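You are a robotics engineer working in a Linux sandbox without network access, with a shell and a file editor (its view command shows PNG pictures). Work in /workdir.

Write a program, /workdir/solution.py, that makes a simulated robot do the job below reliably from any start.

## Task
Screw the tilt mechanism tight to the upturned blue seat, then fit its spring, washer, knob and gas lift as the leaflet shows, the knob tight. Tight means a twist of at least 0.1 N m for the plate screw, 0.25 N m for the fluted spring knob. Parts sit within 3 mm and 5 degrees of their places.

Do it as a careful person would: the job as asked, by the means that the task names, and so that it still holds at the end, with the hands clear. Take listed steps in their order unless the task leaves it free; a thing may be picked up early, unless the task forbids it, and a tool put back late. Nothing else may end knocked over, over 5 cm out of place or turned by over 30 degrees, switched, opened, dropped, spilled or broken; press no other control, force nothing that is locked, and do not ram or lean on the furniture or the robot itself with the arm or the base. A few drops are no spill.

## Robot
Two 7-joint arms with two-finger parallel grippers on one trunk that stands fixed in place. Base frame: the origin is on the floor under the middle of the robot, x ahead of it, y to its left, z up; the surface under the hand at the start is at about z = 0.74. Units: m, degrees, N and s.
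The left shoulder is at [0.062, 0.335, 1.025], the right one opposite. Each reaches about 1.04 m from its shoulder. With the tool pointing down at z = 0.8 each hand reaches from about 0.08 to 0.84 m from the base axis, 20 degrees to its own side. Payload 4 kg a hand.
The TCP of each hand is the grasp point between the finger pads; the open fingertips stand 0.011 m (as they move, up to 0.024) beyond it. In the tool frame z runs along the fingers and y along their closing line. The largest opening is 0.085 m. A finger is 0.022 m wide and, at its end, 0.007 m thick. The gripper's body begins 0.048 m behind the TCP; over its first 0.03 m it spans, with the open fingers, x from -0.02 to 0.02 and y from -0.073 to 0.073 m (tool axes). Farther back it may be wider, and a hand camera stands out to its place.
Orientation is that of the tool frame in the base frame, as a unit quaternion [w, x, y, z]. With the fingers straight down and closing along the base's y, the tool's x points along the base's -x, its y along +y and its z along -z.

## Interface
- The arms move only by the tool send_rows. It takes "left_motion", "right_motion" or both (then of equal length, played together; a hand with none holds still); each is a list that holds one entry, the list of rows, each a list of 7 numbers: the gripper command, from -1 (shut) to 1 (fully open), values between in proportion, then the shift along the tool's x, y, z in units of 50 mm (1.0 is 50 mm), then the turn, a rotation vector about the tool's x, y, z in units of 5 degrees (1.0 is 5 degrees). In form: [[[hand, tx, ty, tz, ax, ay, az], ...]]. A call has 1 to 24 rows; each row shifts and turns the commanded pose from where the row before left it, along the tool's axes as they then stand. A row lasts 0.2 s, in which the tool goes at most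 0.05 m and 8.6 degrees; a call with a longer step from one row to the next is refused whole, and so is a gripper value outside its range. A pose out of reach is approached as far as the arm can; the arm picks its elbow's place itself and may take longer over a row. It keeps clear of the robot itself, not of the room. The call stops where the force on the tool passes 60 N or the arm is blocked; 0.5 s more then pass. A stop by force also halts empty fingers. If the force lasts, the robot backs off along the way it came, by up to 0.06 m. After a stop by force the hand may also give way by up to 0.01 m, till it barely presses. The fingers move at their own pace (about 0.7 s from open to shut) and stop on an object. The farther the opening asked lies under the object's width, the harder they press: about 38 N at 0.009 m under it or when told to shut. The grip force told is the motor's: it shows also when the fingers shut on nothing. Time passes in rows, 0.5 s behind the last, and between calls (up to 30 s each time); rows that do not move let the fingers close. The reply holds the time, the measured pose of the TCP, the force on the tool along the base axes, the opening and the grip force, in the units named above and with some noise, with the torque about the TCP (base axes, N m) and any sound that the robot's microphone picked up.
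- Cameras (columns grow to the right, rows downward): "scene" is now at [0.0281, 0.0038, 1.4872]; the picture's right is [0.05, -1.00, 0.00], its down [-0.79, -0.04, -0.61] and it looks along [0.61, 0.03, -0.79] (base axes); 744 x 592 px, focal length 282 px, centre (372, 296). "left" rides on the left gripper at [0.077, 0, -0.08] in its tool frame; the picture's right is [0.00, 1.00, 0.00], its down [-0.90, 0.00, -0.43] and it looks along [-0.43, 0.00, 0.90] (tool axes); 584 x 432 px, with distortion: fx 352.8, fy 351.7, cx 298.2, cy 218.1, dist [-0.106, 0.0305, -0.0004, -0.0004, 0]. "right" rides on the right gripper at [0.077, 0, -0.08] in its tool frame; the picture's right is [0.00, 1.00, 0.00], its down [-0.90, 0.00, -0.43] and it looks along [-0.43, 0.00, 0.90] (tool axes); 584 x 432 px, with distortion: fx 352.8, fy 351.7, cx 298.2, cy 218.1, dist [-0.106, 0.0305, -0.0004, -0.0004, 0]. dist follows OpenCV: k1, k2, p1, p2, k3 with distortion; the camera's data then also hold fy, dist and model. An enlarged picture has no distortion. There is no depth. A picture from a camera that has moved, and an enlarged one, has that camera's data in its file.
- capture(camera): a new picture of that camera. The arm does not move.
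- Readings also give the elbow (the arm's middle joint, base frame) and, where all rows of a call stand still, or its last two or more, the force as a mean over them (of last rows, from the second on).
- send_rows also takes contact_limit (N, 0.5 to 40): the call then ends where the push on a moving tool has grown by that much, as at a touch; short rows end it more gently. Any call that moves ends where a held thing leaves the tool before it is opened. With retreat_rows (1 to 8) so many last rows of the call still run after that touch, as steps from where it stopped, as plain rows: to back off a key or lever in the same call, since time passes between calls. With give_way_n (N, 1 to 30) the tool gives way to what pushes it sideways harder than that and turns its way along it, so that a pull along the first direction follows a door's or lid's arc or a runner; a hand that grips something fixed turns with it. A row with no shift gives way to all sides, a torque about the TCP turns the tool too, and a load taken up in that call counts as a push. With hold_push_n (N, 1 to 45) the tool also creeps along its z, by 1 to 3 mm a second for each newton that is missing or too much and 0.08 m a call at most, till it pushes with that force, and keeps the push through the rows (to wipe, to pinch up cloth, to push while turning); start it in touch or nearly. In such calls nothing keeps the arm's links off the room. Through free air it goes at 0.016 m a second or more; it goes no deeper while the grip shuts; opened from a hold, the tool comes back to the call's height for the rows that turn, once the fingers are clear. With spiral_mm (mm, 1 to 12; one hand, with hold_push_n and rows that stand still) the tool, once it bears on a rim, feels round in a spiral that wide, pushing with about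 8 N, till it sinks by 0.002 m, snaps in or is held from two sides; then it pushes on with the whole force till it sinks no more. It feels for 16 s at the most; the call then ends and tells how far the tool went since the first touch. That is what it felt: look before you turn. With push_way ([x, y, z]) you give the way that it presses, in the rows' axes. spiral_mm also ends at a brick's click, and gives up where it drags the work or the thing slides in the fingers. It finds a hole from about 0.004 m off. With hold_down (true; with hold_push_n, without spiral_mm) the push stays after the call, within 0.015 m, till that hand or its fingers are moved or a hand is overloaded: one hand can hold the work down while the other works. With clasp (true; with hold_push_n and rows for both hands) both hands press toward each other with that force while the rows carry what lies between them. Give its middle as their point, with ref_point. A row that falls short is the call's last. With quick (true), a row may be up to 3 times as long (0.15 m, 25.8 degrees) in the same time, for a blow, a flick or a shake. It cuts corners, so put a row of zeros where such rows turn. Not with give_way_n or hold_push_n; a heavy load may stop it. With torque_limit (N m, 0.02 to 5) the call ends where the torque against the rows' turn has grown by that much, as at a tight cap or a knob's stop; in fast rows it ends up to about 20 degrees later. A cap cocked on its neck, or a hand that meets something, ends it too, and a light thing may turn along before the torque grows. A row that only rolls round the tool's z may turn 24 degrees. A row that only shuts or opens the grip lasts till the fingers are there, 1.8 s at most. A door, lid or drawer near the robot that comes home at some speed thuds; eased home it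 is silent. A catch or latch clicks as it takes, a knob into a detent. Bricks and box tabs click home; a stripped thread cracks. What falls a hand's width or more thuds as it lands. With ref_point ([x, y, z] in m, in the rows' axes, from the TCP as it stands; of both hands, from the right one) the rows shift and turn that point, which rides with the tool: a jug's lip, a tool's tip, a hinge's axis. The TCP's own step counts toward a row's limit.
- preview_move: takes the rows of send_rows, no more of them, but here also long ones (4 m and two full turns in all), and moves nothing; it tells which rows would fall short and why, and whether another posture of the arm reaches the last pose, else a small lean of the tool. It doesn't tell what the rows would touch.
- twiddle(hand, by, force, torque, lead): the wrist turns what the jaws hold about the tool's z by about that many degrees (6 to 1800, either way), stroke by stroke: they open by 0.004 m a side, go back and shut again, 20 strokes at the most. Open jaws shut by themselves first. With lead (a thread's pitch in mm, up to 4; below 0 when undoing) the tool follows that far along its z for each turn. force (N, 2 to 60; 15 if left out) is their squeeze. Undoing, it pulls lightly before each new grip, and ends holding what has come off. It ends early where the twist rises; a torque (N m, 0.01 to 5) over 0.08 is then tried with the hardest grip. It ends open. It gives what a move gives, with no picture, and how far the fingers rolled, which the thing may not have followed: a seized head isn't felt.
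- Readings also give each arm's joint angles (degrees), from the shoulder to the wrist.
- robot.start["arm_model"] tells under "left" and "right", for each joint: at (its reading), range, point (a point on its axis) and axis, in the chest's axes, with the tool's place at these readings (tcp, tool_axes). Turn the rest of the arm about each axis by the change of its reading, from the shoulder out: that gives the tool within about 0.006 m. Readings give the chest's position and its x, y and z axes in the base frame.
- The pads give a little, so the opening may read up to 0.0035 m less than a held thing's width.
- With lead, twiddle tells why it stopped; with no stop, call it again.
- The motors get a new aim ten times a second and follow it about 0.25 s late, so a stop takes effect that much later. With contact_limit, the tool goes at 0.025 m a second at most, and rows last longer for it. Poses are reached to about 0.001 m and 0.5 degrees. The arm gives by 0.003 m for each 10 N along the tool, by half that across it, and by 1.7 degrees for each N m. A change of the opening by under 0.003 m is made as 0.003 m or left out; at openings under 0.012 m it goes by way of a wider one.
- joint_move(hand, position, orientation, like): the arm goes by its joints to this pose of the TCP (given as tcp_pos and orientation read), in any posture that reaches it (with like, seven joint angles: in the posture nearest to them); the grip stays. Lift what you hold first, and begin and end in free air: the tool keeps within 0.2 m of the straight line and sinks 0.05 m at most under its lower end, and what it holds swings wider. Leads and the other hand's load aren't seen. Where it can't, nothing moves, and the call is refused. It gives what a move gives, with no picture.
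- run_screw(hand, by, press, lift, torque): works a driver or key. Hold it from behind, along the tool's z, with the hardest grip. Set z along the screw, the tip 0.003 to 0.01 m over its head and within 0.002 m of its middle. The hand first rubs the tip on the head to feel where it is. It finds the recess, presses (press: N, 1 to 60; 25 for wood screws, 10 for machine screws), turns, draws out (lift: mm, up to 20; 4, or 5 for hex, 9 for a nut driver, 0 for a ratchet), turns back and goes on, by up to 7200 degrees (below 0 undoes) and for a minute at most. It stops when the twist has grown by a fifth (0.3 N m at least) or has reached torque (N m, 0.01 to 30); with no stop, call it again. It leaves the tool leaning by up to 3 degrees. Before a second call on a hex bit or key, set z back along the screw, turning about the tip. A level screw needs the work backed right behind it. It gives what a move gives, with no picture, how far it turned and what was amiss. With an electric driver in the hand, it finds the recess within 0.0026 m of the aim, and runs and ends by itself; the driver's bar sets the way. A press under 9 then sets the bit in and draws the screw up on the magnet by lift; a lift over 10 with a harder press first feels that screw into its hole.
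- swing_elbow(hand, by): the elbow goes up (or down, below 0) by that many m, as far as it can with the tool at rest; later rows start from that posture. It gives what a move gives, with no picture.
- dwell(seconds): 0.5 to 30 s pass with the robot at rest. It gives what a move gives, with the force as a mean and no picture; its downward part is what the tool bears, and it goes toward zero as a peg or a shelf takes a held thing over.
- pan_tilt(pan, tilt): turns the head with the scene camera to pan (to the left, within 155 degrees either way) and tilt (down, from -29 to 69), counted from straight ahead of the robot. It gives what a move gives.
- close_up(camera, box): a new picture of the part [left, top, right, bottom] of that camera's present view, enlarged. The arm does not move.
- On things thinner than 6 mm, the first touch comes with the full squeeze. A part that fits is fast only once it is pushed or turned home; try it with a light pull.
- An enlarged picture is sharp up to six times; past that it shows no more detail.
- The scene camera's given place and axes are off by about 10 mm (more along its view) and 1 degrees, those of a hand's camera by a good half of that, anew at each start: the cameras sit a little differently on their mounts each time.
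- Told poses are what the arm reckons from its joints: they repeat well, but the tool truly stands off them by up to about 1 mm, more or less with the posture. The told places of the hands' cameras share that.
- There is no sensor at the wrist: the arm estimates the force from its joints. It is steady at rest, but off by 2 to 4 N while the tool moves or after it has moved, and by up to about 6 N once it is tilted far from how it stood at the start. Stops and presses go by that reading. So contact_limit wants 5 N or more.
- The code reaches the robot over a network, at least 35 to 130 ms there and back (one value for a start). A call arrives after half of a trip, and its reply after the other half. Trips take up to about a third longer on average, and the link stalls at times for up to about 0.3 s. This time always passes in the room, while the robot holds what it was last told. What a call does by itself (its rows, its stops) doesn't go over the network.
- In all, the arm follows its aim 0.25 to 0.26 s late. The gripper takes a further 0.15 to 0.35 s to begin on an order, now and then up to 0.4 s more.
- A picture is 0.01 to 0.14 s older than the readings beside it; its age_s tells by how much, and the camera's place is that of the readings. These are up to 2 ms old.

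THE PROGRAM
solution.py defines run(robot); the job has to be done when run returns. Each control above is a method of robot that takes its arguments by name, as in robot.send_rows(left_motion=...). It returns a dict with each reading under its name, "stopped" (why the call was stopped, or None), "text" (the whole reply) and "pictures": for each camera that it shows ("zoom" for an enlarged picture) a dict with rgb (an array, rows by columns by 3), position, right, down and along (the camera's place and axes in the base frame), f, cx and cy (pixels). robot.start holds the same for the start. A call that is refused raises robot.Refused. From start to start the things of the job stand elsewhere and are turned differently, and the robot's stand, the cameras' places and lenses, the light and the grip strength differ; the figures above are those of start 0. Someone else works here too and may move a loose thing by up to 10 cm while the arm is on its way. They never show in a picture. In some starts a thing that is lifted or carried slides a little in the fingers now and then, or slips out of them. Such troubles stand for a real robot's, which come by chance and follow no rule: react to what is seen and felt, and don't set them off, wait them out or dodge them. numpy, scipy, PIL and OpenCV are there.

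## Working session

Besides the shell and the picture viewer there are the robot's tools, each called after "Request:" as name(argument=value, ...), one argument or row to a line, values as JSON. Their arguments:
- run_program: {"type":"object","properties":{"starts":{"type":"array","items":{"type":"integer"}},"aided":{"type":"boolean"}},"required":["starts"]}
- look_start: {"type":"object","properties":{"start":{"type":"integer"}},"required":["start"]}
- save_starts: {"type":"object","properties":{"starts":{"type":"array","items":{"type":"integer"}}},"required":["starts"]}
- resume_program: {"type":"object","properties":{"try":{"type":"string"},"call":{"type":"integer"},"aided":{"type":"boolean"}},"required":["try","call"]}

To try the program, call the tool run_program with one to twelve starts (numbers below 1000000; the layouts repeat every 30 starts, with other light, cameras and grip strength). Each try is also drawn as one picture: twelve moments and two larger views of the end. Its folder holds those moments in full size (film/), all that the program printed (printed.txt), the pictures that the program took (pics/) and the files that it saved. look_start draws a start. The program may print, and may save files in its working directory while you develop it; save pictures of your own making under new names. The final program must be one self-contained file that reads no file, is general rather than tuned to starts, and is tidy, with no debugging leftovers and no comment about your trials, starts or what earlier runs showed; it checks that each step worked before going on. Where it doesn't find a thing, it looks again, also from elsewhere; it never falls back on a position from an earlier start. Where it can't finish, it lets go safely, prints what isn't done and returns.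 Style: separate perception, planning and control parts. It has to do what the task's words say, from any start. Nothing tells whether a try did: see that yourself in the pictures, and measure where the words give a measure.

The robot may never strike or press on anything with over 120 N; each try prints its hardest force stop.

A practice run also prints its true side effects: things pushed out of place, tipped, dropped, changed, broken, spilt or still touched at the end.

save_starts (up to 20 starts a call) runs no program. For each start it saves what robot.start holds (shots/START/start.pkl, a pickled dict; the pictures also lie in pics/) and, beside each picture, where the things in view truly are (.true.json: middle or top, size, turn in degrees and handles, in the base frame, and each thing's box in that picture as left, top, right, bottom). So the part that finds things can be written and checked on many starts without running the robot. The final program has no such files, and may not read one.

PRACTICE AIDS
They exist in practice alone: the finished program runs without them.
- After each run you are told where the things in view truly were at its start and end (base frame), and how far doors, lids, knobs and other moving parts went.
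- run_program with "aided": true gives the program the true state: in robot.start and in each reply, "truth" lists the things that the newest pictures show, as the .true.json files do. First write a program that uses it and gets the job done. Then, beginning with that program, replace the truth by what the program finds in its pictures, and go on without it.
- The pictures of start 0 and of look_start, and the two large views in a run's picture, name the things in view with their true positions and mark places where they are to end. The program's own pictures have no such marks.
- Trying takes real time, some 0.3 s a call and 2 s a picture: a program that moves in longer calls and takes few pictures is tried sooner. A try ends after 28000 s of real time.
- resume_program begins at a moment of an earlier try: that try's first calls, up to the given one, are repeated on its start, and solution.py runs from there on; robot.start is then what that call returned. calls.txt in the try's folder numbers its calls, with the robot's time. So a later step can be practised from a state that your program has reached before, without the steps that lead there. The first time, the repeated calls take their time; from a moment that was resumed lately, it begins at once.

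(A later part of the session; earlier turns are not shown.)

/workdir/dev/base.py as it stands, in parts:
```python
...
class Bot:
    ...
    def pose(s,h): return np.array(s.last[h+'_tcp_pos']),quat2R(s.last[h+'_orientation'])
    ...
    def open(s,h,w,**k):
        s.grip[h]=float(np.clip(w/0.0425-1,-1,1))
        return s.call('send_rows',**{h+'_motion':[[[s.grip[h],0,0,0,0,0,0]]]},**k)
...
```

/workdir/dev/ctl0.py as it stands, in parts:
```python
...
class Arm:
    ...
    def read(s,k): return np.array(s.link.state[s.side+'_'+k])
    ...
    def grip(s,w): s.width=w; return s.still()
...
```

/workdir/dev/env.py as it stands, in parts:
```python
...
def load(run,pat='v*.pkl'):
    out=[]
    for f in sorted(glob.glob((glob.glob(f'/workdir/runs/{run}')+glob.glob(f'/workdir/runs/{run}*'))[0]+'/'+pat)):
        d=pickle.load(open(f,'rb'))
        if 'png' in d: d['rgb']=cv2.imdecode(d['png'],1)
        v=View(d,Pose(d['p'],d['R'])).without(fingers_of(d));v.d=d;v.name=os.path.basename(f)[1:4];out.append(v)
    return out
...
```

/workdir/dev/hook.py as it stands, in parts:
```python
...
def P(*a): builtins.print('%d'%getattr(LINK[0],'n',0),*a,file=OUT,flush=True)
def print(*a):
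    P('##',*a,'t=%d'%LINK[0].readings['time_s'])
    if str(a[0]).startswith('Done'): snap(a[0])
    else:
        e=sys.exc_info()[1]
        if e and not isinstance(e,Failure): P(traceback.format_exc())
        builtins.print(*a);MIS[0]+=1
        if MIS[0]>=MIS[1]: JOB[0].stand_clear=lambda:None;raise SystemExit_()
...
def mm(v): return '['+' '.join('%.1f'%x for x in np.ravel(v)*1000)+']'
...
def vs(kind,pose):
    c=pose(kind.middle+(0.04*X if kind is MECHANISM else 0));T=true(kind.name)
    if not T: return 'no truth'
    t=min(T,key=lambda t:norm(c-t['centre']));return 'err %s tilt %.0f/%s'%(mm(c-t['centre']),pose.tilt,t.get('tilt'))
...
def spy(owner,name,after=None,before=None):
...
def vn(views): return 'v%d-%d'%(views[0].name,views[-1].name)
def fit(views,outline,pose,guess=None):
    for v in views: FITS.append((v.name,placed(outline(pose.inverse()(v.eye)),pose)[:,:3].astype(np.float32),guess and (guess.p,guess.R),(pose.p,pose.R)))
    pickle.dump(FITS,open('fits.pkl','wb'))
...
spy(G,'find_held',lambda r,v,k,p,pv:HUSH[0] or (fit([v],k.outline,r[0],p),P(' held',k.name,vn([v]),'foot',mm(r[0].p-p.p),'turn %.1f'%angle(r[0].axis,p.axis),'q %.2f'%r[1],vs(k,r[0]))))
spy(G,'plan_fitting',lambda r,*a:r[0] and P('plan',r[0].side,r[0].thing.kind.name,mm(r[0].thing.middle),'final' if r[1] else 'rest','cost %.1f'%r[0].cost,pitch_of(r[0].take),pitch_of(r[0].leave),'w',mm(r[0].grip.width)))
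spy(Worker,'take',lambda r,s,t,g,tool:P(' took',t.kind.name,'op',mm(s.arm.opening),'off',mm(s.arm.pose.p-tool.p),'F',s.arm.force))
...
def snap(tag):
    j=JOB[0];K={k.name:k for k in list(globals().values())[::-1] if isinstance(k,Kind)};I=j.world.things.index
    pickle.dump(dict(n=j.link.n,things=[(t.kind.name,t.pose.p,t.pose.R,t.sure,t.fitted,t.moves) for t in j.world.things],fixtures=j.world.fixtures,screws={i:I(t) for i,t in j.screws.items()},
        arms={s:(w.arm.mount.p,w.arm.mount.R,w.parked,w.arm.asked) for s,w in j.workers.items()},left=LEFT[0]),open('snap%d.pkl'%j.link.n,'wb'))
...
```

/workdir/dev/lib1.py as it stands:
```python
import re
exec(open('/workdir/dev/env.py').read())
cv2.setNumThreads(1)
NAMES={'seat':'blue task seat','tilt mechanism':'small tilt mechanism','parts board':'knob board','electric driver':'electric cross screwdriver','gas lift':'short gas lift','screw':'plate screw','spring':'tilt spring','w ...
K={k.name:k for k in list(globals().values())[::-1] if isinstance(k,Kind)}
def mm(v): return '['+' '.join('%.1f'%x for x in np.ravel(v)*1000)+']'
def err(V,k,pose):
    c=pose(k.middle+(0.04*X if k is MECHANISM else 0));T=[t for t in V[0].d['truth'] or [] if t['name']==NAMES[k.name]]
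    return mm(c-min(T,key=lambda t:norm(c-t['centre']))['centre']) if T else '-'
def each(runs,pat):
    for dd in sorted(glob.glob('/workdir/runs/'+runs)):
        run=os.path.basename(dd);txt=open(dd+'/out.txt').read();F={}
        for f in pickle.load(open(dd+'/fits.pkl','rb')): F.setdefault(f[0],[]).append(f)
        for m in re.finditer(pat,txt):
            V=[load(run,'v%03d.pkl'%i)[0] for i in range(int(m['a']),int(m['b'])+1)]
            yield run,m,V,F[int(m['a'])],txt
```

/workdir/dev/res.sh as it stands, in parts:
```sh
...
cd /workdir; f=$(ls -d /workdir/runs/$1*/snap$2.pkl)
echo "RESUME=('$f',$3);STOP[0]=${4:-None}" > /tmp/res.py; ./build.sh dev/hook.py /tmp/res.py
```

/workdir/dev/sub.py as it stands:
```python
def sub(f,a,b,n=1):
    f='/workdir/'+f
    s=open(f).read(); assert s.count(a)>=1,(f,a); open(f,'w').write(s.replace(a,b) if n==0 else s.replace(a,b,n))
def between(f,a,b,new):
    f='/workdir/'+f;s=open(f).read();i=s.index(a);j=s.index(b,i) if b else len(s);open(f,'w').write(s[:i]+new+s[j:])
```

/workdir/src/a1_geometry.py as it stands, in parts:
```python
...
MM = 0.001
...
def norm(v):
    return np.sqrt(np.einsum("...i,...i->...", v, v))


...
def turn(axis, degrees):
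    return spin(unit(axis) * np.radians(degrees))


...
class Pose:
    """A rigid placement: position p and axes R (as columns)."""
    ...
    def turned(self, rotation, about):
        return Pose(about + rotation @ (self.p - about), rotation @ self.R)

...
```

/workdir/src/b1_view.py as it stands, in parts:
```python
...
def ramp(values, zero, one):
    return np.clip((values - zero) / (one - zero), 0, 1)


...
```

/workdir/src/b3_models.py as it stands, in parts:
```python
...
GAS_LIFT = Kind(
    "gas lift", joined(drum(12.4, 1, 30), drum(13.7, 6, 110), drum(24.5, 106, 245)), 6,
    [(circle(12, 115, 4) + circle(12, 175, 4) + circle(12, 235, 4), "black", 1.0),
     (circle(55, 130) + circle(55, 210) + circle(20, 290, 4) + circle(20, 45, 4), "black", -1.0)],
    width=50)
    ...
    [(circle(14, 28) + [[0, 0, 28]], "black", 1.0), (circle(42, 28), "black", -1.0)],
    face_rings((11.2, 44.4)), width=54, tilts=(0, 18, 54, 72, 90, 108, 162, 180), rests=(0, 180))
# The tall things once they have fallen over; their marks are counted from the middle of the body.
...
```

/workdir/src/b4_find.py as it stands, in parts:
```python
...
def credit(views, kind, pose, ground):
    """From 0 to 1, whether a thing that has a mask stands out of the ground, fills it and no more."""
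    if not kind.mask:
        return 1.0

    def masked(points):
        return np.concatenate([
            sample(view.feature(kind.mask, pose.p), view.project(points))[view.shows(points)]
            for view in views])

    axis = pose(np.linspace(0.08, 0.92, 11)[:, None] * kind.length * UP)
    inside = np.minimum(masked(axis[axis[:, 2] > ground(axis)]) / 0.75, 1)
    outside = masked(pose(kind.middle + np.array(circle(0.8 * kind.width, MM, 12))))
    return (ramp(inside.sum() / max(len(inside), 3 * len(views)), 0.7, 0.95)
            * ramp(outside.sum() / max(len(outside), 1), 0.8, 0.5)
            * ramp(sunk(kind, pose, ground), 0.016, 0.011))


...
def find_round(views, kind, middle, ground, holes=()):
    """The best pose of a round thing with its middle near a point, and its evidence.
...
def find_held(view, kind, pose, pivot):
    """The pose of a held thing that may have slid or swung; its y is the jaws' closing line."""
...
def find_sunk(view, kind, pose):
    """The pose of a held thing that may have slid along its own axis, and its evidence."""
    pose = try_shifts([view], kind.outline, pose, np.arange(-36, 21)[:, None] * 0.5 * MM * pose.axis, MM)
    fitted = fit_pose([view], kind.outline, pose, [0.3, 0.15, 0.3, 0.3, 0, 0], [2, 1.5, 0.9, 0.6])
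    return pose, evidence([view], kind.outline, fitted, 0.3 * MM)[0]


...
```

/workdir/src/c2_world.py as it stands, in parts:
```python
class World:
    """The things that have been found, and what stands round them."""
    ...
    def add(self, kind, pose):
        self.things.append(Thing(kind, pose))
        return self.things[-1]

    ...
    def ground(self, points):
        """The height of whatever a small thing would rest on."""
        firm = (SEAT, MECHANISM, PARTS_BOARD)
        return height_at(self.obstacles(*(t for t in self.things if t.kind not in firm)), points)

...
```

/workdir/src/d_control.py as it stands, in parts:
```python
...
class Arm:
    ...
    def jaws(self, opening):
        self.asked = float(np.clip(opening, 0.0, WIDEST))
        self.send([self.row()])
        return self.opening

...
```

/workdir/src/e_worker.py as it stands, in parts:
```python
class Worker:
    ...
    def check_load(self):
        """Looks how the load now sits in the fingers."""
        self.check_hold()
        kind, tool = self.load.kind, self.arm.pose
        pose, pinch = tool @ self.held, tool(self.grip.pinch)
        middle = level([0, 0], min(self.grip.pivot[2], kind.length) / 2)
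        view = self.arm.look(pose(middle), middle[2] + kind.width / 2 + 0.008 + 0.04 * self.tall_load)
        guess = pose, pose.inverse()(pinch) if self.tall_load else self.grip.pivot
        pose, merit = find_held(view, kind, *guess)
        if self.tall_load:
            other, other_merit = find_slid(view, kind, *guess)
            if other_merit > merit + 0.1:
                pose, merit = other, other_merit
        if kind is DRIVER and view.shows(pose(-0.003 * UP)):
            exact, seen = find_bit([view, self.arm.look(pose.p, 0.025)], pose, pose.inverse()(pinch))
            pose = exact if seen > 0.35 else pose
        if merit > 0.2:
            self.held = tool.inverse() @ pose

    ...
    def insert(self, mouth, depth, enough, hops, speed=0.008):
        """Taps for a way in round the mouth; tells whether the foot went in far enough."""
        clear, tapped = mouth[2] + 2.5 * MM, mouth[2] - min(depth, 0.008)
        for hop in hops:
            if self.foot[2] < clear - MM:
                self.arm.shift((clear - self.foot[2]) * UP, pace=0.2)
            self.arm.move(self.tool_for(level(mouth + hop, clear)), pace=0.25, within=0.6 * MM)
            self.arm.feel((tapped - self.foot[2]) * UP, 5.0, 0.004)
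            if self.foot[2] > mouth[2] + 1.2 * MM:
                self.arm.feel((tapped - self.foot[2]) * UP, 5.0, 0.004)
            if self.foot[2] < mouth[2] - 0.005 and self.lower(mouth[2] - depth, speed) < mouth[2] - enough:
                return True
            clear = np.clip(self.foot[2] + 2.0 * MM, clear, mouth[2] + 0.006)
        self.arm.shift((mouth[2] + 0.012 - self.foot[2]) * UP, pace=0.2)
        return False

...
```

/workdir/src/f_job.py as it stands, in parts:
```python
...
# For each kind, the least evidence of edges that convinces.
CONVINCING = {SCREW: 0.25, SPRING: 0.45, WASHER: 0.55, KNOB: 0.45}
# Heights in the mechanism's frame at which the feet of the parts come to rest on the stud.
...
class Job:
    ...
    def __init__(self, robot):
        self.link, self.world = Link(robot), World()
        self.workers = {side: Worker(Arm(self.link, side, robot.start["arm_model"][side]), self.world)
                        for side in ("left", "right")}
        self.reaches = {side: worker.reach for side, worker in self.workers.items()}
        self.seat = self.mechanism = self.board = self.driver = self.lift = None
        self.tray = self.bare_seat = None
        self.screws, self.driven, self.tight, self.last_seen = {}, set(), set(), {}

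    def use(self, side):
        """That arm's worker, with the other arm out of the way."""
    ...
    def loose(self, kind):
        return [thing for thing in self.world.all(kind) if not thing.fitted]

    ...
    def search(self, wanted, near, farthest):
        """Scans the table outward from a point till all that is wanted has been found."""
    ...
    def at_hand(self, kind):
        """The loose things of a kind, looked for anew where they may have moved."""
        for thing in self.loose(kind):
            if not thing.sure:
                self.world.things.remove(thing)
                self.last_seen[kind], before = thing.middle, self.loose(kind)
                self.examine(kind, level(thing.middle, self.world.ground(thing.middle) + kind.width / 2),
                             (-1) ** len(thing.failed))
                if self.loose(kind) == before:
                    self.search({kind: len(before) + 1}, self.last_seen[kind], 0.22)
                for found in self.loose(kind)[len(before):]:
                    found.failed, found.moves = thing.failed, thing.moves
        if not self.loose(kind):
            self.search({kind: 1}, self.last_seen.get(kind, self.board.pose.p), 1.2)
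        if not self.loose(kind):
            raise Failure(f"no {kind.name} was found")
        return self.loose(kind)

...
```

```bash
cd /workdir; cat > /tmp/e2.py <<'E'
exec(open('/workdir/dev/sub.py').read())
sub('src/e_worker.py','''        pose, merit = find_held(view, kind, *guess)
''','''        pose, merit = find_sunk(view, kind, pose) if kind is GAS_LIFT else find_held(view, kind, *guess)
''')
sub('src/e_worker.py','''        """Taps for a way in round the mouth; tells whether the foot went in far enough."""
        clear, tapped = mouth[2] + 2.5 * MM, mouth[2] - min(depth, 0.008)
        for hop in hops:
''','''        """Taps for a way in round the mouth; tells whether the foot went in far enough.

        A tall load is also tried at the angles by which it may have swung between the jaws.
        """
        clear, tapped = mouth[2] + 2.5 * MM, mouth[2] - min(depth, 0.008)
        trials = [(hop, self.held) for hop in hops]
        if self.tall_load and len(hops) > 1:
            trials[1:1] = [(hops[0], self.held.turned(turn(Y, sign * degrees), self.grip.pinch))
                           for degrees in (2, 4, 6, 8) for sign in (1, -1)]
        for hop, held in trials:
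            self.held = held
''')
sub('dev/hook.py',"spy(G,'plan_fitting'","spy(G,'find_sunk',lambda r,v,k,p:(fit([v],k.outline,r[0],p),P(' sunk',k.name,vn([v]),'foot',mm(r[0].p-p.p),'q %.2f'%r[1],vs(k,r[0]))))\nspy(G,'plan_fitting'")
E
python3 /tmp/e2.py; cat dev/dry_stubs.py; sed -n 20,60p dev/env.py; grep -n "knob\|##" runs/047_start27/out.txt | sed -n 8,60p | cut -c1-170
```

```text
Arm.calibrate=lambda s:True
def _round(V,k,m,*a,**kw):
    t=nearest_true(k,m);return Pose(t.pose.p,t.pose.R),0.8*(norm(t.middle-m)<.02)
def _likely(V,k,places,rot,count=1,apart=3):
    c=places.mean((0,1));h=np.ptp(places.reshape(-1,3),axis=0)/2
    return [(Pose(t.middle-k.middle,t.pose.R) if k in LOOSE_PARTS and 0 else Pose(t.middle-k.middle) if k in LOOSE_PARTS else Pose(t.pose.p,t.pose.R),0.9) for t in TRUE if t.kind is k and (k not in LOOSE_PARTS or (np.abs(t.middle-c)[:2]<=h[:2]).all())]
def _near(V,o,p,*a):
    if o is head_edges:
        t=nearest_true(SCREW,p.p);return Pose(level(t.pose.p,.778 if getattr(t,'tight',0) else .783)),0.7*(norm(t.pose.p-p.p)<.01)
    return p,0.7
stub('find_level',lambda V,k,g,*a,**kw:(nearest_true(k,g.p).pose.shifted(0),0.8));stub('find_round',_round);stub('likely_poses',_likely)
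stub('find_near',_near);stub('find_held',lambda v,k,p,pv:(p,0.6))
stub('find_flat',lambda V,g,o,*a:(nearest_true(SEAT if o is insert_edges else MECHANISM,g.p).pose.shifted(0),0.8))
_tr=Worker.travel
def _travel(s,goal,then=()):
    try: return _tr(s,goal,then)
    except Failure as e:
        if VERB:
            f=sys._getframe(1);builtins.print('   travel failed in',f.f_code.co_name,f.f_back.f_code.co_name,e,'from',s.arm.pose.p,s.arm.pose.axis,np.degrees(s.arm.posture).round(),'to',goal.p,goal.axis,'strain',[round(s.reach.strain(p),2) for p in [s.arm.pose,goal,*then]][:6],'room',round(room(s.obstacles,s.cloud,s.arm.pose),4),round(room(s.obstacles,s.cloud,goal),4))
        if '-x' in sys.argv: sys.exit()
        raise
Worker.travel=_travel
G['find_weave']=lambda *a:TRUE[0].pose.shifted(0)
_gl=Worker.glimpse
def _glimpse(s,*a):
    r=_gl(s,*a)
    if not r: builtins.print(S,'no glimpse for',s.load.kind.name)
    return r
Worker.glimpse=_glimpse
_wi=Worker.wind
def _wind(s,*a):
    r=_wi(s,*a)
    if VERB and not r: builtins.print(S,'wind',r,robot.strokes,[t.pose.p for t in TRUE if t.kind in (KNOB,WASHER,SPRING)],s.world.all(KNOB)[0].pose.p)
    return r
Worker.wind=_wind
G['find_slid']=lambda v,k,p,pv:(p,0.3)
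G['find_bit']=lambda v,p,pv:(p,1)
def load(run,pat='v*.pkl'):
    out=[]
    for f in sorted(glob.glob((glob.glob(f'/workdir/runs/{run}')+glob.glob(f'/workdir/runs/{run}*'))[0]+'/'+pat)):
        d=pickle.load(open(f,'rb'))
        if 'png' in d: d['rgb']=cv2.imdecode(d['png'],1)
        v=View(d,Pose(d['p'],d['R'])).without(fingers_of(d));v.d=d;v.name=os.path.basename(f)[1:4];out.append(v)
    return out
def sheet(V,cols=4,w=480,gamma=0.7): show([label(draw(v,gamma=gamma),v.name+' '+v.d['tag']) for v in V],cols,w)

def fingers_of(d):
    if d.get('mount') is None: return ()
    T=Pose(d['p'],d['R'])@Pose(*d['mount']).inverse();r=d['readings']
    side=min(('left','right'),key=lambda h:norm(T.p-r[h+'_tcp_pos']))
    d['tool']=T;d['side']=side;d['opening']=r[side+'_opening']
    return moved(joined(*finger_shapes(r[side+'_opening'])),T)
def truth_of(run): return pickle.load(open(f'/workdir/runs/{run}/truth.pkl','rb'))
187:871 ## Done: screwing the mechanism tight. t=1081
198:920 ## Done: fitting the spring. t=1160
209:963 ## Done: fitting the washer. t=1229
210:963 plan right knob [631.6 -362.2 769.9] final cost 0.3 15 15 w [54.0]
213:978  took knob op [52.1] off [-0.3 -0.0 0.7] F [-0.1  1.4  2.2]
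215:982 ## Mishap: the right arm was stopped: stopped in row 5 (right hand): the held thing left the tool; the commanded pose is now the measured one. t=1261
217:1007 round knob v200-202 [642.0 -367.9 787.3] from [-10.1 5.2 -11.8] q 0.23 err [-47.0 42.1 13.3] tilt 72/130
218:1007 round knob v200-202 [648.0 -361.1 776.9] from [-6.0 -6.8 10.4] q 0.28 err [-41.0 48.9 2.9] tilt 71/130
219:1021 round knob v207-209 [696.3 -410.6 767.6] from [-7.5 8.9 -5.4] q 0.40 err [7.3 -0.6 -6.4] tilt 70/130
220:1021 round knob v207-209 [696.7 -411.3 765.3] from [-0.3 0.6 2.3] q 0.40 err [7.7 -1.3 -8.7] tilt 71/130
222:1040 round knob v214-216 [403.2 -281.6 756.2] from [7.7 8.9 6.0] q 0.32 err [-285.8 128.4 -17.8] tilt 73/130
223:1040 round knob v214-216 [398.8 -274.9 751.7] from [4.4 -6.7 4.5] q 0.35 err [-290.2 135.1 -22.3] tilt 112/130
224:1054 round knob v221-223 [645.3 -118.8 808.5] from [-4.4 -4.9 11.3] q 0.42 err [-43.7 291.2 34.5] tilt 94/130
225:1054 round knob v221-223 [647.6 -112.1 812.2] from [-2.3 -6.7 -3.7] q 0.46 err [-41.4 297.9 38.2] tilt 72/130
226:1054 plan right knob [647.6 -112.1 812.2] final cost 2.1 37 -35 w [54.0]
228:1061 ## Mishap: the knob is not where it was. t=1344
230:1085 round knob v227-229 [647.9 -112.1 821.3] from [-0.3 -0.0 3.4] q 0.43 err [-41.1 297.9 47.3] tilt 76/130
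231:1099 round knob v234-236 [654.2 -48.2 846.2] from [8.4 -7.0 -1.0] q 0.31 err [-34.8 361.8 72.2] tilt 53/130
232:1099 round knob v234-236 [650.0 -40.8 843.8] from [4.1 -7.3 2.4] q 0.34 err [-39.0 369.2 69.8] tilt 72/130
233:1108 round knob v237-239 [597.4 -109.8 808.1] from [5.2 0.6 11.8] q 0.36 err [-91.6 300.2 34.1] tilt 90/130
234:1108 round knob v237-239 [598.1 -114.1 819.2] from [-0.7 4.3 -11.1] q 0.24 err [-90.9 295.9 45.2] tilt 180/130
235:1117 round knob v240-242 [699.4 -114.1 819.6] from [-9.8 4.9 0.3] q 0.24 err [10.4 295.9 45.6] tilt 180/130
236:1117 round knob v240-242 [704.2 -116.0 819.3] from [-4.8 1.9 0.3] q 0.22 err [15.2 294.0 45.3] tilt 180/130
237:1132 round knob v247-249 [409.0 -58.8 774.6] from [8.6 -8.4 -12.5] q 0.34 err [-280.0 351.2 0.6] tilt 89/130
238:1132 round knob v247-249 [399.2 -58.1 772.2] from [9.8 -0.6 2.4] q 0.37 err [-289.8 351.9 -1.8] tilt 79/130
239:1141 round knob v250-252 [415.6 -82.7 767.7] from [5.0 -8.5 -5.5] q 0.30 err [-273.4 327.3 -6.3] tilt 93/130
240:1141 round knob v250-252 [409.7 -82.9 773.2] from [6.0 0.2 -5.5] q 0.33 err [-279.3 327.1 -0.8] tilt 90/130
241:1177 round knob v269-271 [412.5 -189.5 766.8] from [5.1 0.3 -4.7] q 0.36 err [-276.5 220.5 -7.2] tilt 97/130
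242:1185 round knob v272-274 [413.3 -163.2 771.5] from [10.3 -8.0 -9.3] q 0.37 err [-275.7 246.8 -2.5] tilt 97/130
243:1185 round knob v272-274 [404.9 -166.0 772.5] from [8.4 2.9 -1.0] q 0.35 err [-284.1 244.0 -1.5] tilt 76/130
244:1193 round knob v275-277 [413.5 -206.7 765.9] from [7.1 -6.5 -3.8] q 0.35 err [-275.5 203.3 -8.1] tilt 86/130
245:1193 round knob v275-277 [420.9 -203.2 774.7] from [-7.4 -3.4 -8.8] q 0.35 err [-268.1 206.8 0.7] tilt 109/130
246:1209 round knob v282-284 [596.6 35.1 812.1] from [-8.0 4.8 7.8] q 0.31 err [-92.4 445.1 38.1] tilt 73/130
247:1209 round knob v282-284 [604.8 35.2 814.0] from [-8.2 -0.2 -1.9] q 0.39 err [-84.2 445.2 40.0] tilt 75/130
248:1217 round knob v285-287 [416.8 23.8 776.0] from [6.8 -7.9 -13.8] q 0.28 err [-272.2 433.8 2.0] tilt 94/130
249:1217 round knob v285-287 [411.4 30.4 787.3] from [5.3 -6.7 -11.3] q 0.32 err [-277.6 440.4 13.3] tilt 91/130
251:1238 round knob v292-294 [759.3 -322.4 841.1] from [-10.7 -7.7 -9.0] q 0.20 err [70.3 87.6 67.1] tilt 16/130
252:1238 round knob v292-294 [766.8 -320.9 857.9] from [-7.5 -1.5 -16.8] q 0.32 err [77.8 89.1 83.9] tilt 24/130
253:1248 round knob v295-297 [762.8 -346.7 836.2] from [6.8 10.5 -4.1] q 0.24 err [73.8 63.3 62.2] tilt 75/130
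254:1248 round knob v295-297 [767.5 -356.6 845.3] from [-4.7 9.9 -9.0] q 0.27 err [78.5 53.4 71.3] tilt 73/130
255:1264 round knob v302-304 [694.1 8.5 854.7] from [3.5 -4.6 -3.5] q 0.42 err [5.1 418.5 80.7] tilt 94/130
257:1275 round knob v305-307 [850.6 -148.8 751.4] from [6.0 7.7 10.8] q 0.32 err [161.6 261.2 -22.6] tilt 109/130
258:1275 round knob v305-307 [842.3 -142.6 735.5] from [8.3 -6.2 15.9] q 0.34 err [153.3 267.4 -38.5] tilt 76/130
259:1285 round knob v308-310 [793.6 -8.8 862.9] from [6.0 -7.3 -7.8] q 0.25 err [104.6 401.2 88.9] tilt 106/130
260:1285 round knob v308-310 [801.3 -0.4 875.5] from [-7.7 -8.4 -12.6] q 0.31 err [112.3 409.6 101.5] tilt 95/130
261:1294 round knob v311-313 [600.8 -105.5 812.6] from [-6.3 8.4 4.3] q 0.31 err [-88.2 304.5 38.6] tilt 93/130
262:1294 round knob v311-313 [597.3 -109.0 806.7] from [3.5 3.5 5.9] q 0.35 err [-91.7 301.0 32.7] tilt 93/130
263:1303 round knob v314-316 [797.9 -3.2 860.4] from [-7.3 4.0 -5.3] q 0.31 err [108.9 406.8 86.4] tilt 93/130
264:1303 round knob v314-316 [801.9 -5.4 868.3] from [-4.0 2.2 -7.9] q 0.32 err [112.9 404.6 94.3] tilt 76/130
265:1313 round knob v317-319 [802.3 -4.2 871.4] from [0.3 5.1 -16.2] q 0.32 err [113.3 405.8 97.4] tilt 95/130
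266:1313 round knob v317-319 [803.7 -6.5 883.5] from [-1.4 2.3 -12.1] q 0.33 err [114.7 403.5 109.5] tilt 79/130
267:1321 round knob v320-322 [634.9 24.3 852.2] from [3.7 3.6 -7.0] q 0.38 err [-54.1 434.3 78.2] tilt 75/130
268:1321 round knob v320-322 [636.0 24.1 844.9] from [-1.1 0.2 7.3] q 0.35 err [-53.0 434.1 70.9] tilt 69/130
```

View /workdir/runs/047_start27/film.png

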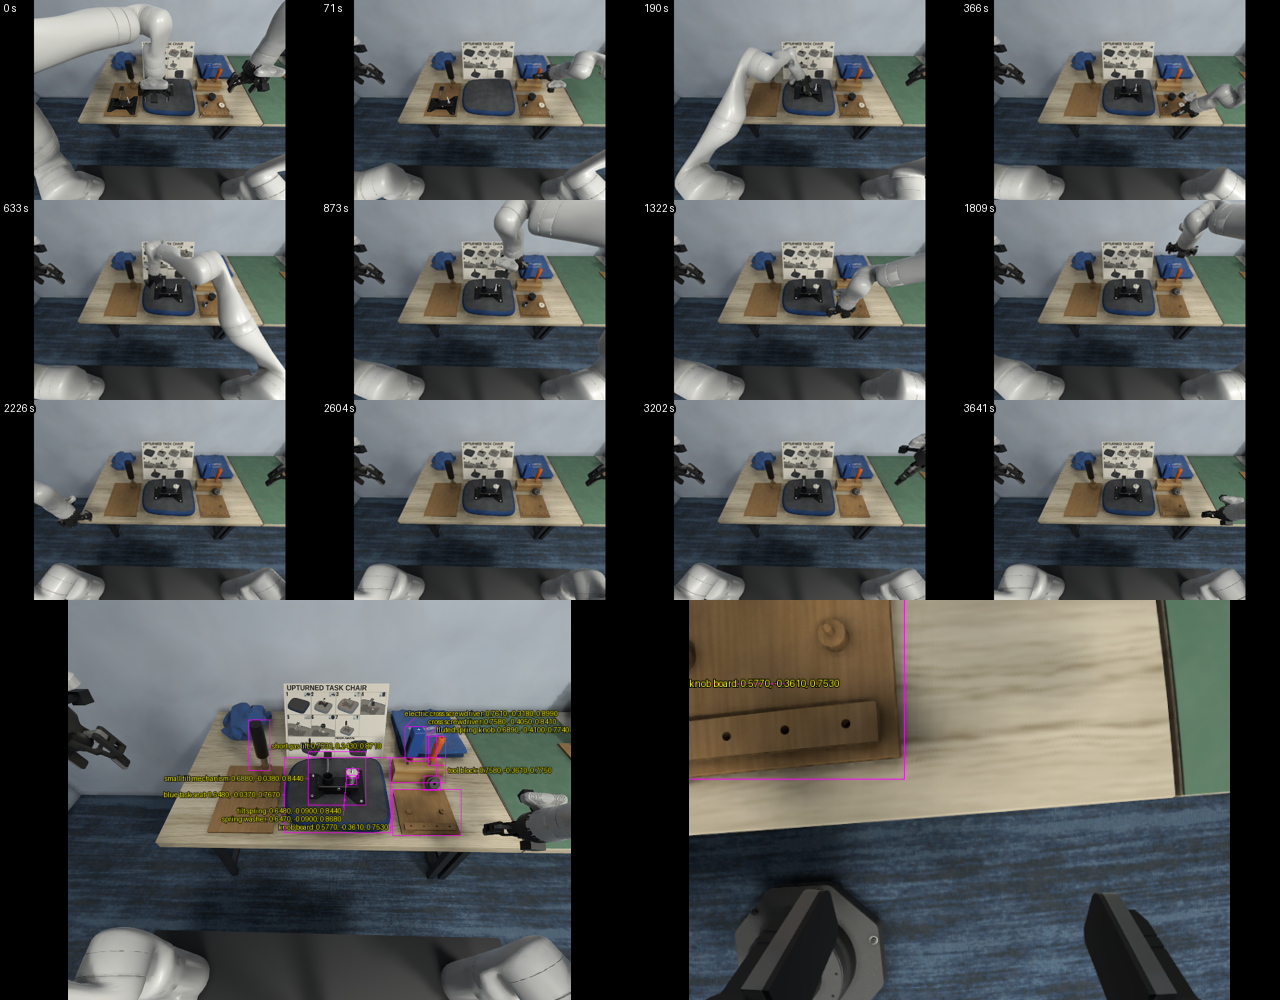

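```bash
cd /workdir; cat > /tmp/e3.py <<'E'
exec(open('/workdir/dev/sub.py').read())
sub('src/b3_models.py','tilts=(0, 18, 54, 72, 90, 108, 162, 180)','tilts=range(0, 181, 18)')
sub('src/b4_find.py','''    """From 0 to 1, whether a thing that has a mask stands out of the ground, fills it and no more."""
    if not kind.mask:
        return 1.0
''','''    """From 0 to 1, whether a thing stands out of the ground and fills its mask, if any, and no more."""
    if not kind.mask:
        points = pose(kind.skin)
        return ramp(np.mean(points[:, 2] < ground(points) - 4 * MM), 0.3, 0.15)
''')
sub('src/f_job.py','''        if not self.loose(kind):
            self.search({kind: 1}, self.last_seen.get(kind, self.board.pose.p), 1.2)
        if not self.loose(kind):
''','''        if not self.loose(kind) and self.vain_searches[kind] < 2:
            self.search({kind: 1}, self.last_seen.get(kind, self.board.pose.p), 1.2)
        if not self.loose(kind):
            self.vain_searches[kind] += 1
''')
sub('src/f_job.py','''set(), set(), {}
''','''set(), set(), {}
        self.vain_searches = collections.Counter()
''')
sub('dev/dry_stubs.py',"G['find_slid']","G['find_sunk']=lambda v,k,p:(p,0.6)\nG['find_slid']")
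E
python3 /tmp/e3.py
cat > /tmp/t11.py <<'E'
exec(open('/workdir/dev/lib1.py').read())
def world_of(run,n):
    f=max([f for f in glob.glob(f'/workdir/runs/{run}/snap*.pkl') if int(re.findall(r'snap(\d+)',f)[0])<=n],key=lambda f:int(re.findall(r'snap(\d+)',f)[0]))
    d=pickle.load(open(f,'rb'));w=World()
    for nm,p,R,a,b,c in d['things']: t=w.add(K[nm],Pose(p,R));t.sure,t.fitted=a,b
    w.fixtures=d['fixtures'];return w
if __name__=='__main__':
  for run,m,V,F,txt in each('04[47]_start*',r'(?P<n>\d+) round (?P<k>knob|washer|spring) v(?P<a>\d+)-(?P<b>\d+) \[(?P<p>[^\]]*)\] from \[(?P<f>[^\]]*)\] q (?P<q>\S+) err \[(?P<e>[^\]]*)\] tilt (?P<t>\S+)'):
    k=K[m['k']];e=norm(np.array(m['e'].split(),float))
    if float(m['q'])<0.38 or (e<4 and m['t'].endswith('/0') and not run.endswith(('24','26'))): continue
    w=world_of(run,max(int(m['n']),400));pt=(np.array(m['p'].split(),float)+np.array(m['f'].split(),float))*MM
    t=time.time();p,q=find_round(V,k,pt,w.ground)
    P=p(k.skin);print(run,m['k'],m['a'],'old',m['q'],m['e'],m['t'],'new %.2f'%q,err(V,k,p),'%.0f'%p.tilt,'share %.2f'%np.mean(P[:,2]<w.ground(P)-4*MM),'%.1fs'%(time.time()-t),flush=True)
E
timeout 570 python3 /tmp/t11.py
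```

```text
044_start2 knob 157 old 0.40 40.8 228.1 37.3 97/0 new 0.00 [40.4 229.2 39.3] 93 share 0.31 1.0s
044_start2 knob 157 old 0.45 42.2 235.6 44.7 73/0 new 0.00 [41.8 234.9 42.2] 73 share 0.33 1.0s
044_start24 knob 40 old 0.67 -0.3 -0.2 -0.6 0/0 new 0.67 [-0.3 -0.2 -0.6] 0 share 0.00 1.1s
044_start24 knob 40 old 0.67 -0.3 -0.1 -0.7 0/0 new 0.67 [-0.3 -0.1 -0.6] 0 share 0.00 1.1s
044_start24 spring 43 old 0.77 0.2 -0.1 0.1 0/0 new 0.77 [0.2 -0.1 0.1] 0 share 0.05 0.8s
044_start24 spring 43 old 0.77 0.2 -0.1 0.0 0/0 new 0.77 [0.2 -0.1 0.0] 0 share 0.05 0.9s
044_start24 washer 46 old 0.83 0.0 -0.1 -0.2 0/0 new 0.83 [0.0 -0.1 -0.2] 0 share 0.01 0.5s
044_start24 spring 302 old 0.76 -0.0 -0.3 -0.9 0/0 new 0.76 [-0.0 -0.3 -0.9] 0 share 0.05 0.9s
044_start24 spring 308 old 0.77 -0.1 -0.1 -0.4 0/0 new 0.77 [-0.1 -0.1 -0.4] 0 share 0.05 0.9s
044_start24 spring 314 old 0.76 -0.5 -0.6 -0.5 0/0 new 0.76 [-0.5 -0.6 -0.6] 0 share 0.05 0.9s
044_start26 knob 44 old 0.65 -0.5 -0.1 -0.7 0/0 new 0.65 [-0.5 -0.1 -0.6] 0 share 0.00 1.2s
044_start26 knob 44 old 0.65 -0.5 -0.1 -0.7 0/0 new 0.65 [-0.5 -0.1 -0.6] 0 share 0.00 1.1s
044_start26 spring 47 old 0.77 -0.1 -0.6 -0.1 0/0 new 0.78 [-0.1 -0.6 -0.2] 0 share 0.05 0.9s
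044_start26 spring 47 old 0.78 -0.1 -0.6 -0.2 0/0 new 0.78 [-0.1 -0.6 -0.2] 0 share 0.05 0.9s
044_start26 washer 50 old 0.83 -0.4 -0.5 -0.2 1/0 new 0.83 [-0.4 -0.5 -0.2] 1 share 0.01 0.5s
044_start27 washer 116 old 0.43 13.7 199.2 47.5 69/0 new 0.39 [17.3 191.1 49.1] 68 share 0.00 0.5s
044_start27 washer 116 old 0.43 21.4 198.6 49.6 69/0 new 0.45 [14.0 199.2 48.6] 69 share 0.00 0.5s
044_start27 washer 1647 old 0.82 -0.7 -0.7 -1.7 17/17 new 0.82 [-0.7 -0.7 -1.7] 17 share 0.00 0.5s
044_start27 washer 1647 old 0.82 -0.6 -0.7 -1.7 17/17 new 0.82 [-0.6 -0.7 -1.7] 17 share 0.00 0.6s
044_start28 washer 25 old 0.73 -1.2 0.2 -4.0 0/0 new 0.72 [-1.2 0.2 -4.2] 0 share 0.02 0.5s
044_start28 spring 44 old 0.56 -1.4 0.0 -1.0 90/90 new 0.56 [-1.4 -0.0 -1.0] 90 share 0.00 0.9s
044_start31 washer 43 old 0.67 -0.8 -0.2 -5.0 0/0 new 0.67 [-0.8 -0.2 -5.0] 0 share 0.07 0.5s
047_start24 knob 31 old 0.68 0.0 0.1 -0.7 0/0 new 0.67 [0.1 0.1 -0.9] 0 share 0.00 1.2s
047_start24 knob 31 old 0.67 0.0 0.1 -0.8 0/0 new 0.67 [0.1 0.1 -0.9] 0 share 0.00 1.1s
047_start24 spring 34 old 0.77 0.2 -0.1 0.2 0/0 new 0.77 [0.2 -0.1 0.2] 0 share 0.05 0.9s
047_start24 spring 34 old 0.77 0.2 -0.1 0.2 0/0 new 0.77 [0.2 -0.1 0.2] 0 share 0.05 0.9s
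047_start24 washer 37 old 0.83 0.1 -0.0 -0.2 0/0 new 0.83 [0.1 -0.0 -0.2] 1 share 0.01 0.5s
047_start26 knob 25 old 0.64 -0.6 -0.2 -0.7 0/0 new 0.64 [-0.5 -0.3 -0.6] 0 share 0.00 1.1s
047_start26 knob 25 old 0.64 -0.6 -0.2 -0.8 0/0 new 0.64 [-0.7 -0.0 -1.0] 0 share 0.00 1.1s
047_start26 spring 28 old 0.78 -0.3 -0.7 -0.4 0/0 new 0.78 [-0.3 -0.7 -0.5] 0 share 0.05 0.9s
047_start26 spring 28 old 0.78 -0.3 -0.7 -0.5 0/0 new 0.78 [-0.3 -0.7 -0.6] 0 share 0.05 0.9s
047_start26 washer 31 old 0.83 -0.2 -0.6 0.0 1/0 new 0.83 [-0.2 -0.6 0.0] 1 share 0.01 0.5s
047_start27 knob 207 old 0.40 7.3 -0.6 -6.4 70/130 new 0.68 [-1.0 -0.6 -1.4] 132 share 0.00 1.1s
047_start27 knob 207 old 0.40 7.7 -1.3 -8.7 71/130 new 0.68 [-0.9 -0.6 -1.1] 132 share 0.00 1.0s
047_start27 knob 221 old 0.42 -43.7 291.2 34.5 94/130 new 0.15 [-41.3 290.7 38.8] 88 share 0.23 1.0s
047_start27 knob 221 old 0.46 -41.4 297.9 38.2 72/130 new 0.00 [-39.0 297.0 25.8] 37 share 0.54 1.0s
047_start27 knob 227 old 0.43 -41.1 297.9 47.3 76/130 new 0.30 [-39.8 306.6 70.2] 180 share 0.03 1.1s
047_start27 knob 282 old 0.39 -84.2 445.2 40.0 75/130 new 0.38 [-84.2 445.2 40.0] 75 share 0.10 1.0s
047_start27 knob 302 old 0.42 5.1 418.5 80.7 94/130 new 0.41 [5.1 418.8 79.2] 93 share 0.00 1.1s
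047_start27 knob 320 old 0.38 -54.1 434.3 78.2 75/130 new 0.38 [-53.2 434.2 78.6] 75 share 0.05 1.0s
047_start27 knob 323 old 0.38 -73.2 447.8 28.1 73/130 new 0.23 [-68.3 441.2 40.8] 75 share 0.20 1.0s
047_start27 knob 383 old 0.38 -276.0 246.7 -4.1 97/130 new 0.37 [-276.0 246.8 -4.2] 97 share 0.00 1.1s
047_start27 knob 393 old 0.40 -83.2 445.7 36.6 74/130 new 0.37 [-83.9 443.7 44.8] 75 share 0.03 1.0s
047_start27 knob 406 old 0.38 153.6 258.9 -21.6 89/130 new 0.00 [153.7 260.8 -21.9] 89 share 0.40 1.0s
047_start27 knob 413 old 0.40 4.7 418.5 81.9 94/130 new 0.41 [4.6 418.5 81.7] 94 share 0.00 1.0s
047_start27 knob 420 old 0.44 -3.2 -0.4 -1.8 169/130 new 0.68 [-1.1 -0.4 -1.3] 132 share 0.00 1.0s
047_start27 knob 420 old 0.43 -1.3 0.6 4.0 53/130 new 0.68 [-1.2 -0.4 -1.3] 132 share 0.00 1.1s
047_start27 knob 448 old 0.38 82.5 131.1 75.1 91/130 new 0.38 [82.5 131.1 75.0] 91 share 0.00 1.0s
047_start27 knob 512 old 0.39 -276.8 446.4 -8.3 93/130 new 0.40 [-276.8 442.6 -8.0] 93 share 0.00 1.1s
047_start27 knob 593 old 0.43 -43.8 364.1 57.2 93/130 new 0.33 [-43.3 360.4 73.2] 73 share 0.00 1.1s
047_start27 knob 649 old 0.39 5.9 418.6 76.6 94/130 new 0.41 [5.4 418.4 80.7] 94 share 0.00 1.2s
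047_start27 knob 656 old 0.44 -3.4 -0.3 -1.9 169/130 new 0.69 [-1.2 -0.4 -1.5] 132 share 0.00 1.1s
047_start27 knob 656 old 0.43 -1.4 0.5 3.6 54/130 new 0.68 [-1.2 -0.3 -1.4] 132 share 0.00 1.0s
047_start27 knob 674 old 0.41 -275.8 549.5 -5.8 95/130 new 0.41 [-275.9 550.6 -6.4] 95 share 0.00 1.1s
047_start27 knob 739 old 0.38 -276.8 441.5 -8.4 93/130 new 0.38 [-276.7 438.1 -6.6] 93 share 0.00 1.0s
047_start27 knob 754 old 0.39 -99.2 308.0 56.7 69/130 new 0.33 [-91.5 311.2 55.2] 70 share 0.02 1.0s
047_start27 knob 766 old 0.40 -43.4 418.0 70.5 180/130 new 0.38 [-43.3 419.2 71.2] 180 share 0.15 1.1s
047_start27 knob 870 old 0.42 5.1 418.1 81.0 94/130 new 0.41 [4.9 418.1 81.6] 94 share 0.00 1.2s
047_start27 knob 877 old 0.44 -3.1 -0.3 -2.1 169/130 new 0.68 [-1.0 -0.4 -1.5] 132 share 0.00 1.0s
047_start27 knob 877 old 0.43 -1.2 0.5 4.0 52/130 new 0.69 [-1.1 -0.4 -1.4] 132 share 0.00 1.0s
047_start27 knob 960 old 0.39 -263.7 781.3 14.1 108/130 new 0.39 [-263.6 781.3 14.3] 108 share 0.00 1.0s
047_start27 knob 966 old 0.39 -276.8 445.5 -11.2 93/130 new 0.40 [-276.7 443.8 -10.2] 93 share 0.00 1.1s
047_start27 knob 996 old 0.39 8.2 -0.9 -8.2 71/130 new 0.69 [-1.2 -0.3 -1.2] 132 share 0.00 1.0s
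047_start27 knob 996 old 0.45 9.5 0.9 -2.7 91/130 new 0.69 [-1.2 -0.3 -1.2] 132 share 0.00 1.0s
047_start27 knob 1005 old 0.38 -40.2 407.9 70.0 180/130 new 0.39 [-41.8 408.0 71.2] 180 share 0.07 1.1s
047_start43 spring 69 old 0.72 -0.2 -0.9 0.8 20/20 new 0.73 [-0.2 -0.9 0.9] 20 share 0.00 0.9s
```

```bash
cd /workdir; sed -i 's/WASHER: 0.55, KNOB: 0.45}/WASHER: 0.55, KNOB: 0.48}/' src/f_job.py; cat dev/dry.py; cat dev/dryall.sh; ls shots | wc -l
```

```text
# kinematic dry run: usage dry.py start [-v]
import os;os.environ['OMP_NUM_THREADS']=os.environ['OPENBLAS_NUM_THREADS']='1'
import pickle,sys,glob,json,time,traceback,builtins
for _f in sorted(glob.glob('/workdir/src/[a-z]*.py')): exec(compile(open(_f).read(),_f,'exec'))
cv2.setNumThreads(1);np.set_printoptions(precision=3,suppress=True,linewidth=170)
S=int(sys.argv[1]);VERB='-v' in sys.argv;REAL='-r' in sys.argv
ST=pickle.load(open(f'/workdir/shots/{S}/start.pkl','rb'))
def layout(s):
    f=f'/workdir/dev/lay_{s}.pkl'
    if os.path.exists(f): return pickle.load(open(f,'rb'))
    T={}
    if os.path.exists(f'/workdir/runs/022_start{s}'): T=pickle.load(open(f'/workdir/runs/022_start{s}/truth.pkl','rb'))
    else:
        J=json.load(open(f'/workdir/shots/{s}/pics/000_scene.true.json'));J=J if isinstance(J,list) else J['things']
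        for t in J: T.setdefault(t['name'],[]).append(t)
    seat=np.array(T['blue task seat'][0]['centre'])
    def g(n,off,z,d):
        if n not in T: return Pose(level(seat+[*d,0],z))
        t=T[n][0];R=turn(UP,wrap(t['yaw']+90));return Pose(level(np.array(t['centre'])+R@np.array(off),z),R)
    L=[(SEAT,g('blue task seat',[0,0,0],.795,0)),(MECHANISM,g('small tilt mechanism',[-.04,0,0],.749,(-.08,.333))),(GAS_LIFT,g('short gas lift',[0,0,0],.749,(.105,.28))),(PARTS_BOARD,g('knob board',[0,0,0],.749,(-.07,-.325))),(DRIVER,g('electric cross screwdriver',[0,0,0],.746,(.109,-.282)))]
    w=World()
    for k,p in L: w.add(k,p)
    K={k.name:k for k in(SCREW,SPRING,WASHER,KNOB)}
    if os.path.exists(f'/workdir/dev/cache_{s}.pkl'): L+=[(K[n],Pose(p,R)) for n,p,R in pickle.load(open(f'/workdir/dev/cache_{s}.pkl','rb'))]
    else:
        rng=np.random.default_rng(s)
        for kind,name in((KNOB,'fluted spring knob'),(SPRING,'tilt spring'),(WASHER,'spring washer'),(SCREW,'plate screw')):
            for t in T.get(name,[]):
                P=[leaning(kind,np.array(t['centre']),turn(UP,a)@turn(Y,t['tilt'])@UP) for a in rng.uniform(0,360,60)]
                d=np.array([distance(w.obstacles(),p(kind.skin)).min() for p in P])
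                p=P[int(np.argmax(np.minimum(d,-0.0005)))];L.append((kind,p));w.add(kind,p)
    L=[(k.name,p.p,p.R) for k,p in L];pickle.dump(L,open(f,'wb'));return L
KINDS={k.name:k for k in list(globals().values())[::-1] if isinstance(k,Kind)}
TRUE=[Thing(KINDS[n],Pose(p,R)) for n,p,R in layout(S)]
def nearest_true(kind,p): return min([t for t in TRUE if t.kind is kind],key=lambda t:norm(t.middle-p))
class Fake:
    class Refused(Exception): pass
    def __init__(s):
        s.start={k:v for k,v in ST.items()};s.t=0;s.n=0;s.pics=0;s.jm=0
        ch=Pose(ST['chest position'],np.array(ST['chest axes']).T)
        s.K={h:Kinematics(ST['arm_model'][h],ch) for h in('left','right')};s.q={h:np.radians(ST[h+'_joint angles'])[None] for h in s.K}
        s.op={h:0.085 for h in s.K};s.hold={h:None for h in s.K};s.torque=0;s.strokes=0
        s.pose={h:Pose(*[x[0] for x in s.K[h].forward(s.q[h])[:2]]) for h in s.K}
    def reply(s,stopped=None,text=''):
        s.n+=1;o=dict(ST,stopped=stopped,text=text,time_s=s.t)
        for h,p in s.pose.items():
            o.update({h+'_tcp_pos':p.p.tolist(),h+'_orientation':np.roll(Rotation.from_matrix(p.R).as_quat(),1).tolist(),h+'_opening':s.op[h],h+'_joint angles':np.degrees(s.q[h][0]).tolist(),h+'_wrist_torque':[0,0,s.torque],h+'_contact_force':[0,0,0]})
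        return o
    def steps(s,k):
        h='left' if 'left_motion' in k else 'right';rows=k[h+'_motion'][0];assert 0<len(rows)<=24
        return h,rows,[Pose(np.array(r[1:4])*.05,spin(np.radians(np.array(r[4:])*5))) for r in rows]
    def follow(s,h,q,P):
        K=s.K[h]
        for pose in list(between(P,.03,6))[1:]:
            for it in range(25):
                near=np.minimum(q-K.low,K.high-q)[0];q,e=K.step(q,pose.p,pose.R[None],freedom=np.where(near<.05,.02,1)*(JOINT_FREEDOM if it<3 else 1));q=np.clip(q,K.low,K.high)
                if e[0]<3e-4: break
            if e[0]>3e-3: return q,False
        return q,True
    def preview_move(s,**k):
        h,rows,st=s.steps(k);P=[s.pose[h]];s.n+=1
        for x in st: P.append(P[-1]@x)
        return dict(text='ok' if s.follow(h,s.q[h],P)[1] else 'would fall short')
    def send_rows(s,**k):
        h,rows,st=s.steps(k);s.t+=0.5;stopped=None
        for r,x in zip(rows,st):
            assert norm(x.p)<=0.0501 and np.degrees(norm(rotvec(x.R)))<=8.6 or norm(x.p)<1e-4,('row too long',r)
            if 'torque_limit' in k and s.torque: break
            s.t+=0.2;want=(r[0]+1)/2*.085;H=s.hold[h]
            if H and want>H[2]+.001:
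                if H[0].kind is KNOB and H[0].pose.p[2]>.86: s.torque=0
                s.hold[h]=H=None
            if not H and want<s.op[h]-.002:
                t=min(TRUE[1:3]+TRUE[4:],key=lambda t:distance(t.shape,s.pose[h](np.array([[a,0,b] for a in(-.008,0,.008) for b in(0,.01,.018)]))).min())
                loc=s.pose[h].inverse()(t.pose(skin(t.kind.shape,.002 if t.kind.radius<.05 else .005)));pr=pad_rear(max(want,t.kind.width))
                loc=loc[(np.abs(loc[:,0])<.011)&(loc[:,2]>pr)&(loc[:,2]<pr+PAD_LENGTH)&(np.abs(loc[:,1])<s.op[h]/2+.001)]
                if len(loc):
                    wd=0.058 if t.kind is MECHANISM else np.ptp(loc[:,1])
                    if wd>want: s.hold[h]=H=(t,s.pose[h].inverse()@t.pose,wd)
                    if t.kind is KNOB and t.pose.p[2]>.86: s.strokes+=1;s.torque=1.0*(s.strokes>3)
            s.op[h]=H[2] if H else want
            new=s.pose[h]@x;q,c=s.follow(h,s.q[h],[s.pose[h],new])
            if not c: builtins.print('  !! short',h,new.p,np.degrees(q));break
            if H and 'contact_limit' in k and new.p[2]<s.pose[h].p[2]:
                t=H[0];p=new@H[1];w=World();w.things=[u for u in TRUE if u is not t];m=TRUE[1].pose;rest=None
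                low=p(t.kind.skin);low=low[low[:,2].argmin()]
                rest={MECHANISM:height_at(TRUE[0].shape,p.p)+.0003,DRIVER:.746 if p.p[1]<TRUE[0].pose.p[1]-.2 else .80,GAS_LIFT:.823}.get(t.kind)
                if rest is None: rest=.795+ON_STUD[t.kind] if t.kind in ON_STUD and norm((p.p-m(STUD_TOP))[:2])<.004 else .783 if t.kind is SCREW and norm((m(HOLES)-p.p)[:,:2]).min()<.003 else w.ground(low)
                if low[2]<rest: new=new.shifted((rest-low[2])*UP);stopped='touch'
            s.q[h],s.pose[h]=q,new
            if H: H[0].pose=new@H[1]
            if stopped: break
        if 'hold_push_n' in k and H and H[0].kind is DRIVER: nearest_true(SCREW,H[0].pose.p).tight=1
        if 'torque_limit' in k and s.torque: stopped='torque'
        return s.reply(stopped,'heard: click' if 'hold_push_n' in k else '')
    def joint_move(s,hand,position,orientation,like):
        s.q[hand]=np.radians(like)[None];s.pose[hand]=Pose(position,Rotation.from_quat(np.roll(orientation,-1)).as_matrix());s.t+=5;s.jm+=1
        if s.hold[hand]: s.hold[hand][0].pose=s.pose[hand]@s.hold[hand][1]
        return s.reply()
    def dwell(s,seconds): s.t+=seconds;return s.reply()
    def pic(s,camera):
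        if camera=='scene': return ST['pictures']['scene']
        c=s.pose[camera]@MOUNT
        return dict(rgb=NOISE,position=c.p,right=c.R[:,0],down=c.R[:,1],along=c.R[:,2],f=352.*NOISE.shape[1]/584,cx=NOISE.shape[1]/2,cy=NOISE.shape[0]/2)
    def capture(s,camera): s.pics+=1;return dict(s.reply(),pictures={camera:s.pic(camera)})
    def close_up(s,camera,box): s.pics+=1;s.n+=1;return dict(pictures={'zoom':s.pic(camera)},text='')
NOISE=np.random.default_rng(0).integers(60,90,(432,584,3) if REAL else (22,30,3)).astype(np.uint8)
G=globals();robot=Fake()
def stub(name,f):
    real=G[name]
    def g(*a,**k):
        if REAL: real(*a,**k)
        return f(*a,**k)
    G[name]=g
exec(open('/workdir/dev/dry_stubs.py').read())
def print(*a):
    if VERB or not str(a[0]).startswith('Done'): builtins.print(S,*a,'[t=%d n=%d cpu=%d]'%(robot.t,robot.n,time.process_time()),flush=True)
_pf=plan_fitting
def plan_fitting(*a):
    r=_pf(*a)
    if VERB: print('  plan',r[0].side,r[0].thing.kind.name,round(r[0].thing.pose.tilt),r[1],round(r[0].cost,1),'w',round(r[0].grip.width*1000))
    return r
if '-p' in sys.argv:
    import cProfile,pstats;cProfile.run('run(robot)','/tmp/prof');pstats.Stats('/tmp/prof').sort_stats('cumtime').print_stats(32)
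else: run(robot)
print('END pics',robot.pics,'joint moves',robot.jm)
#!/bin/bash
cd /workdir; rm -f /tmp/dry/*; L=${@:-0 1 2 3 4 5 6 7 8 9 10 11 12 13 15 16 17 18 19 20 21 22 23 24 25 26 27 28 29}
echo $L | tr ' ' '\n' | xargs -P2 -I{} sh -c 'timeout 200 python3 dev/dry.py {} -v > /tmp/dry/{}.txt 2>&1'
cd /tmp/dry; for f in $(ls | sort -n); do grep -v "Done\|plan \|^  File\|^    [a-z~^]" $f | cut -c1-150 | awk '!s[substr($0,1,40)]++' | head -4; done
30
```

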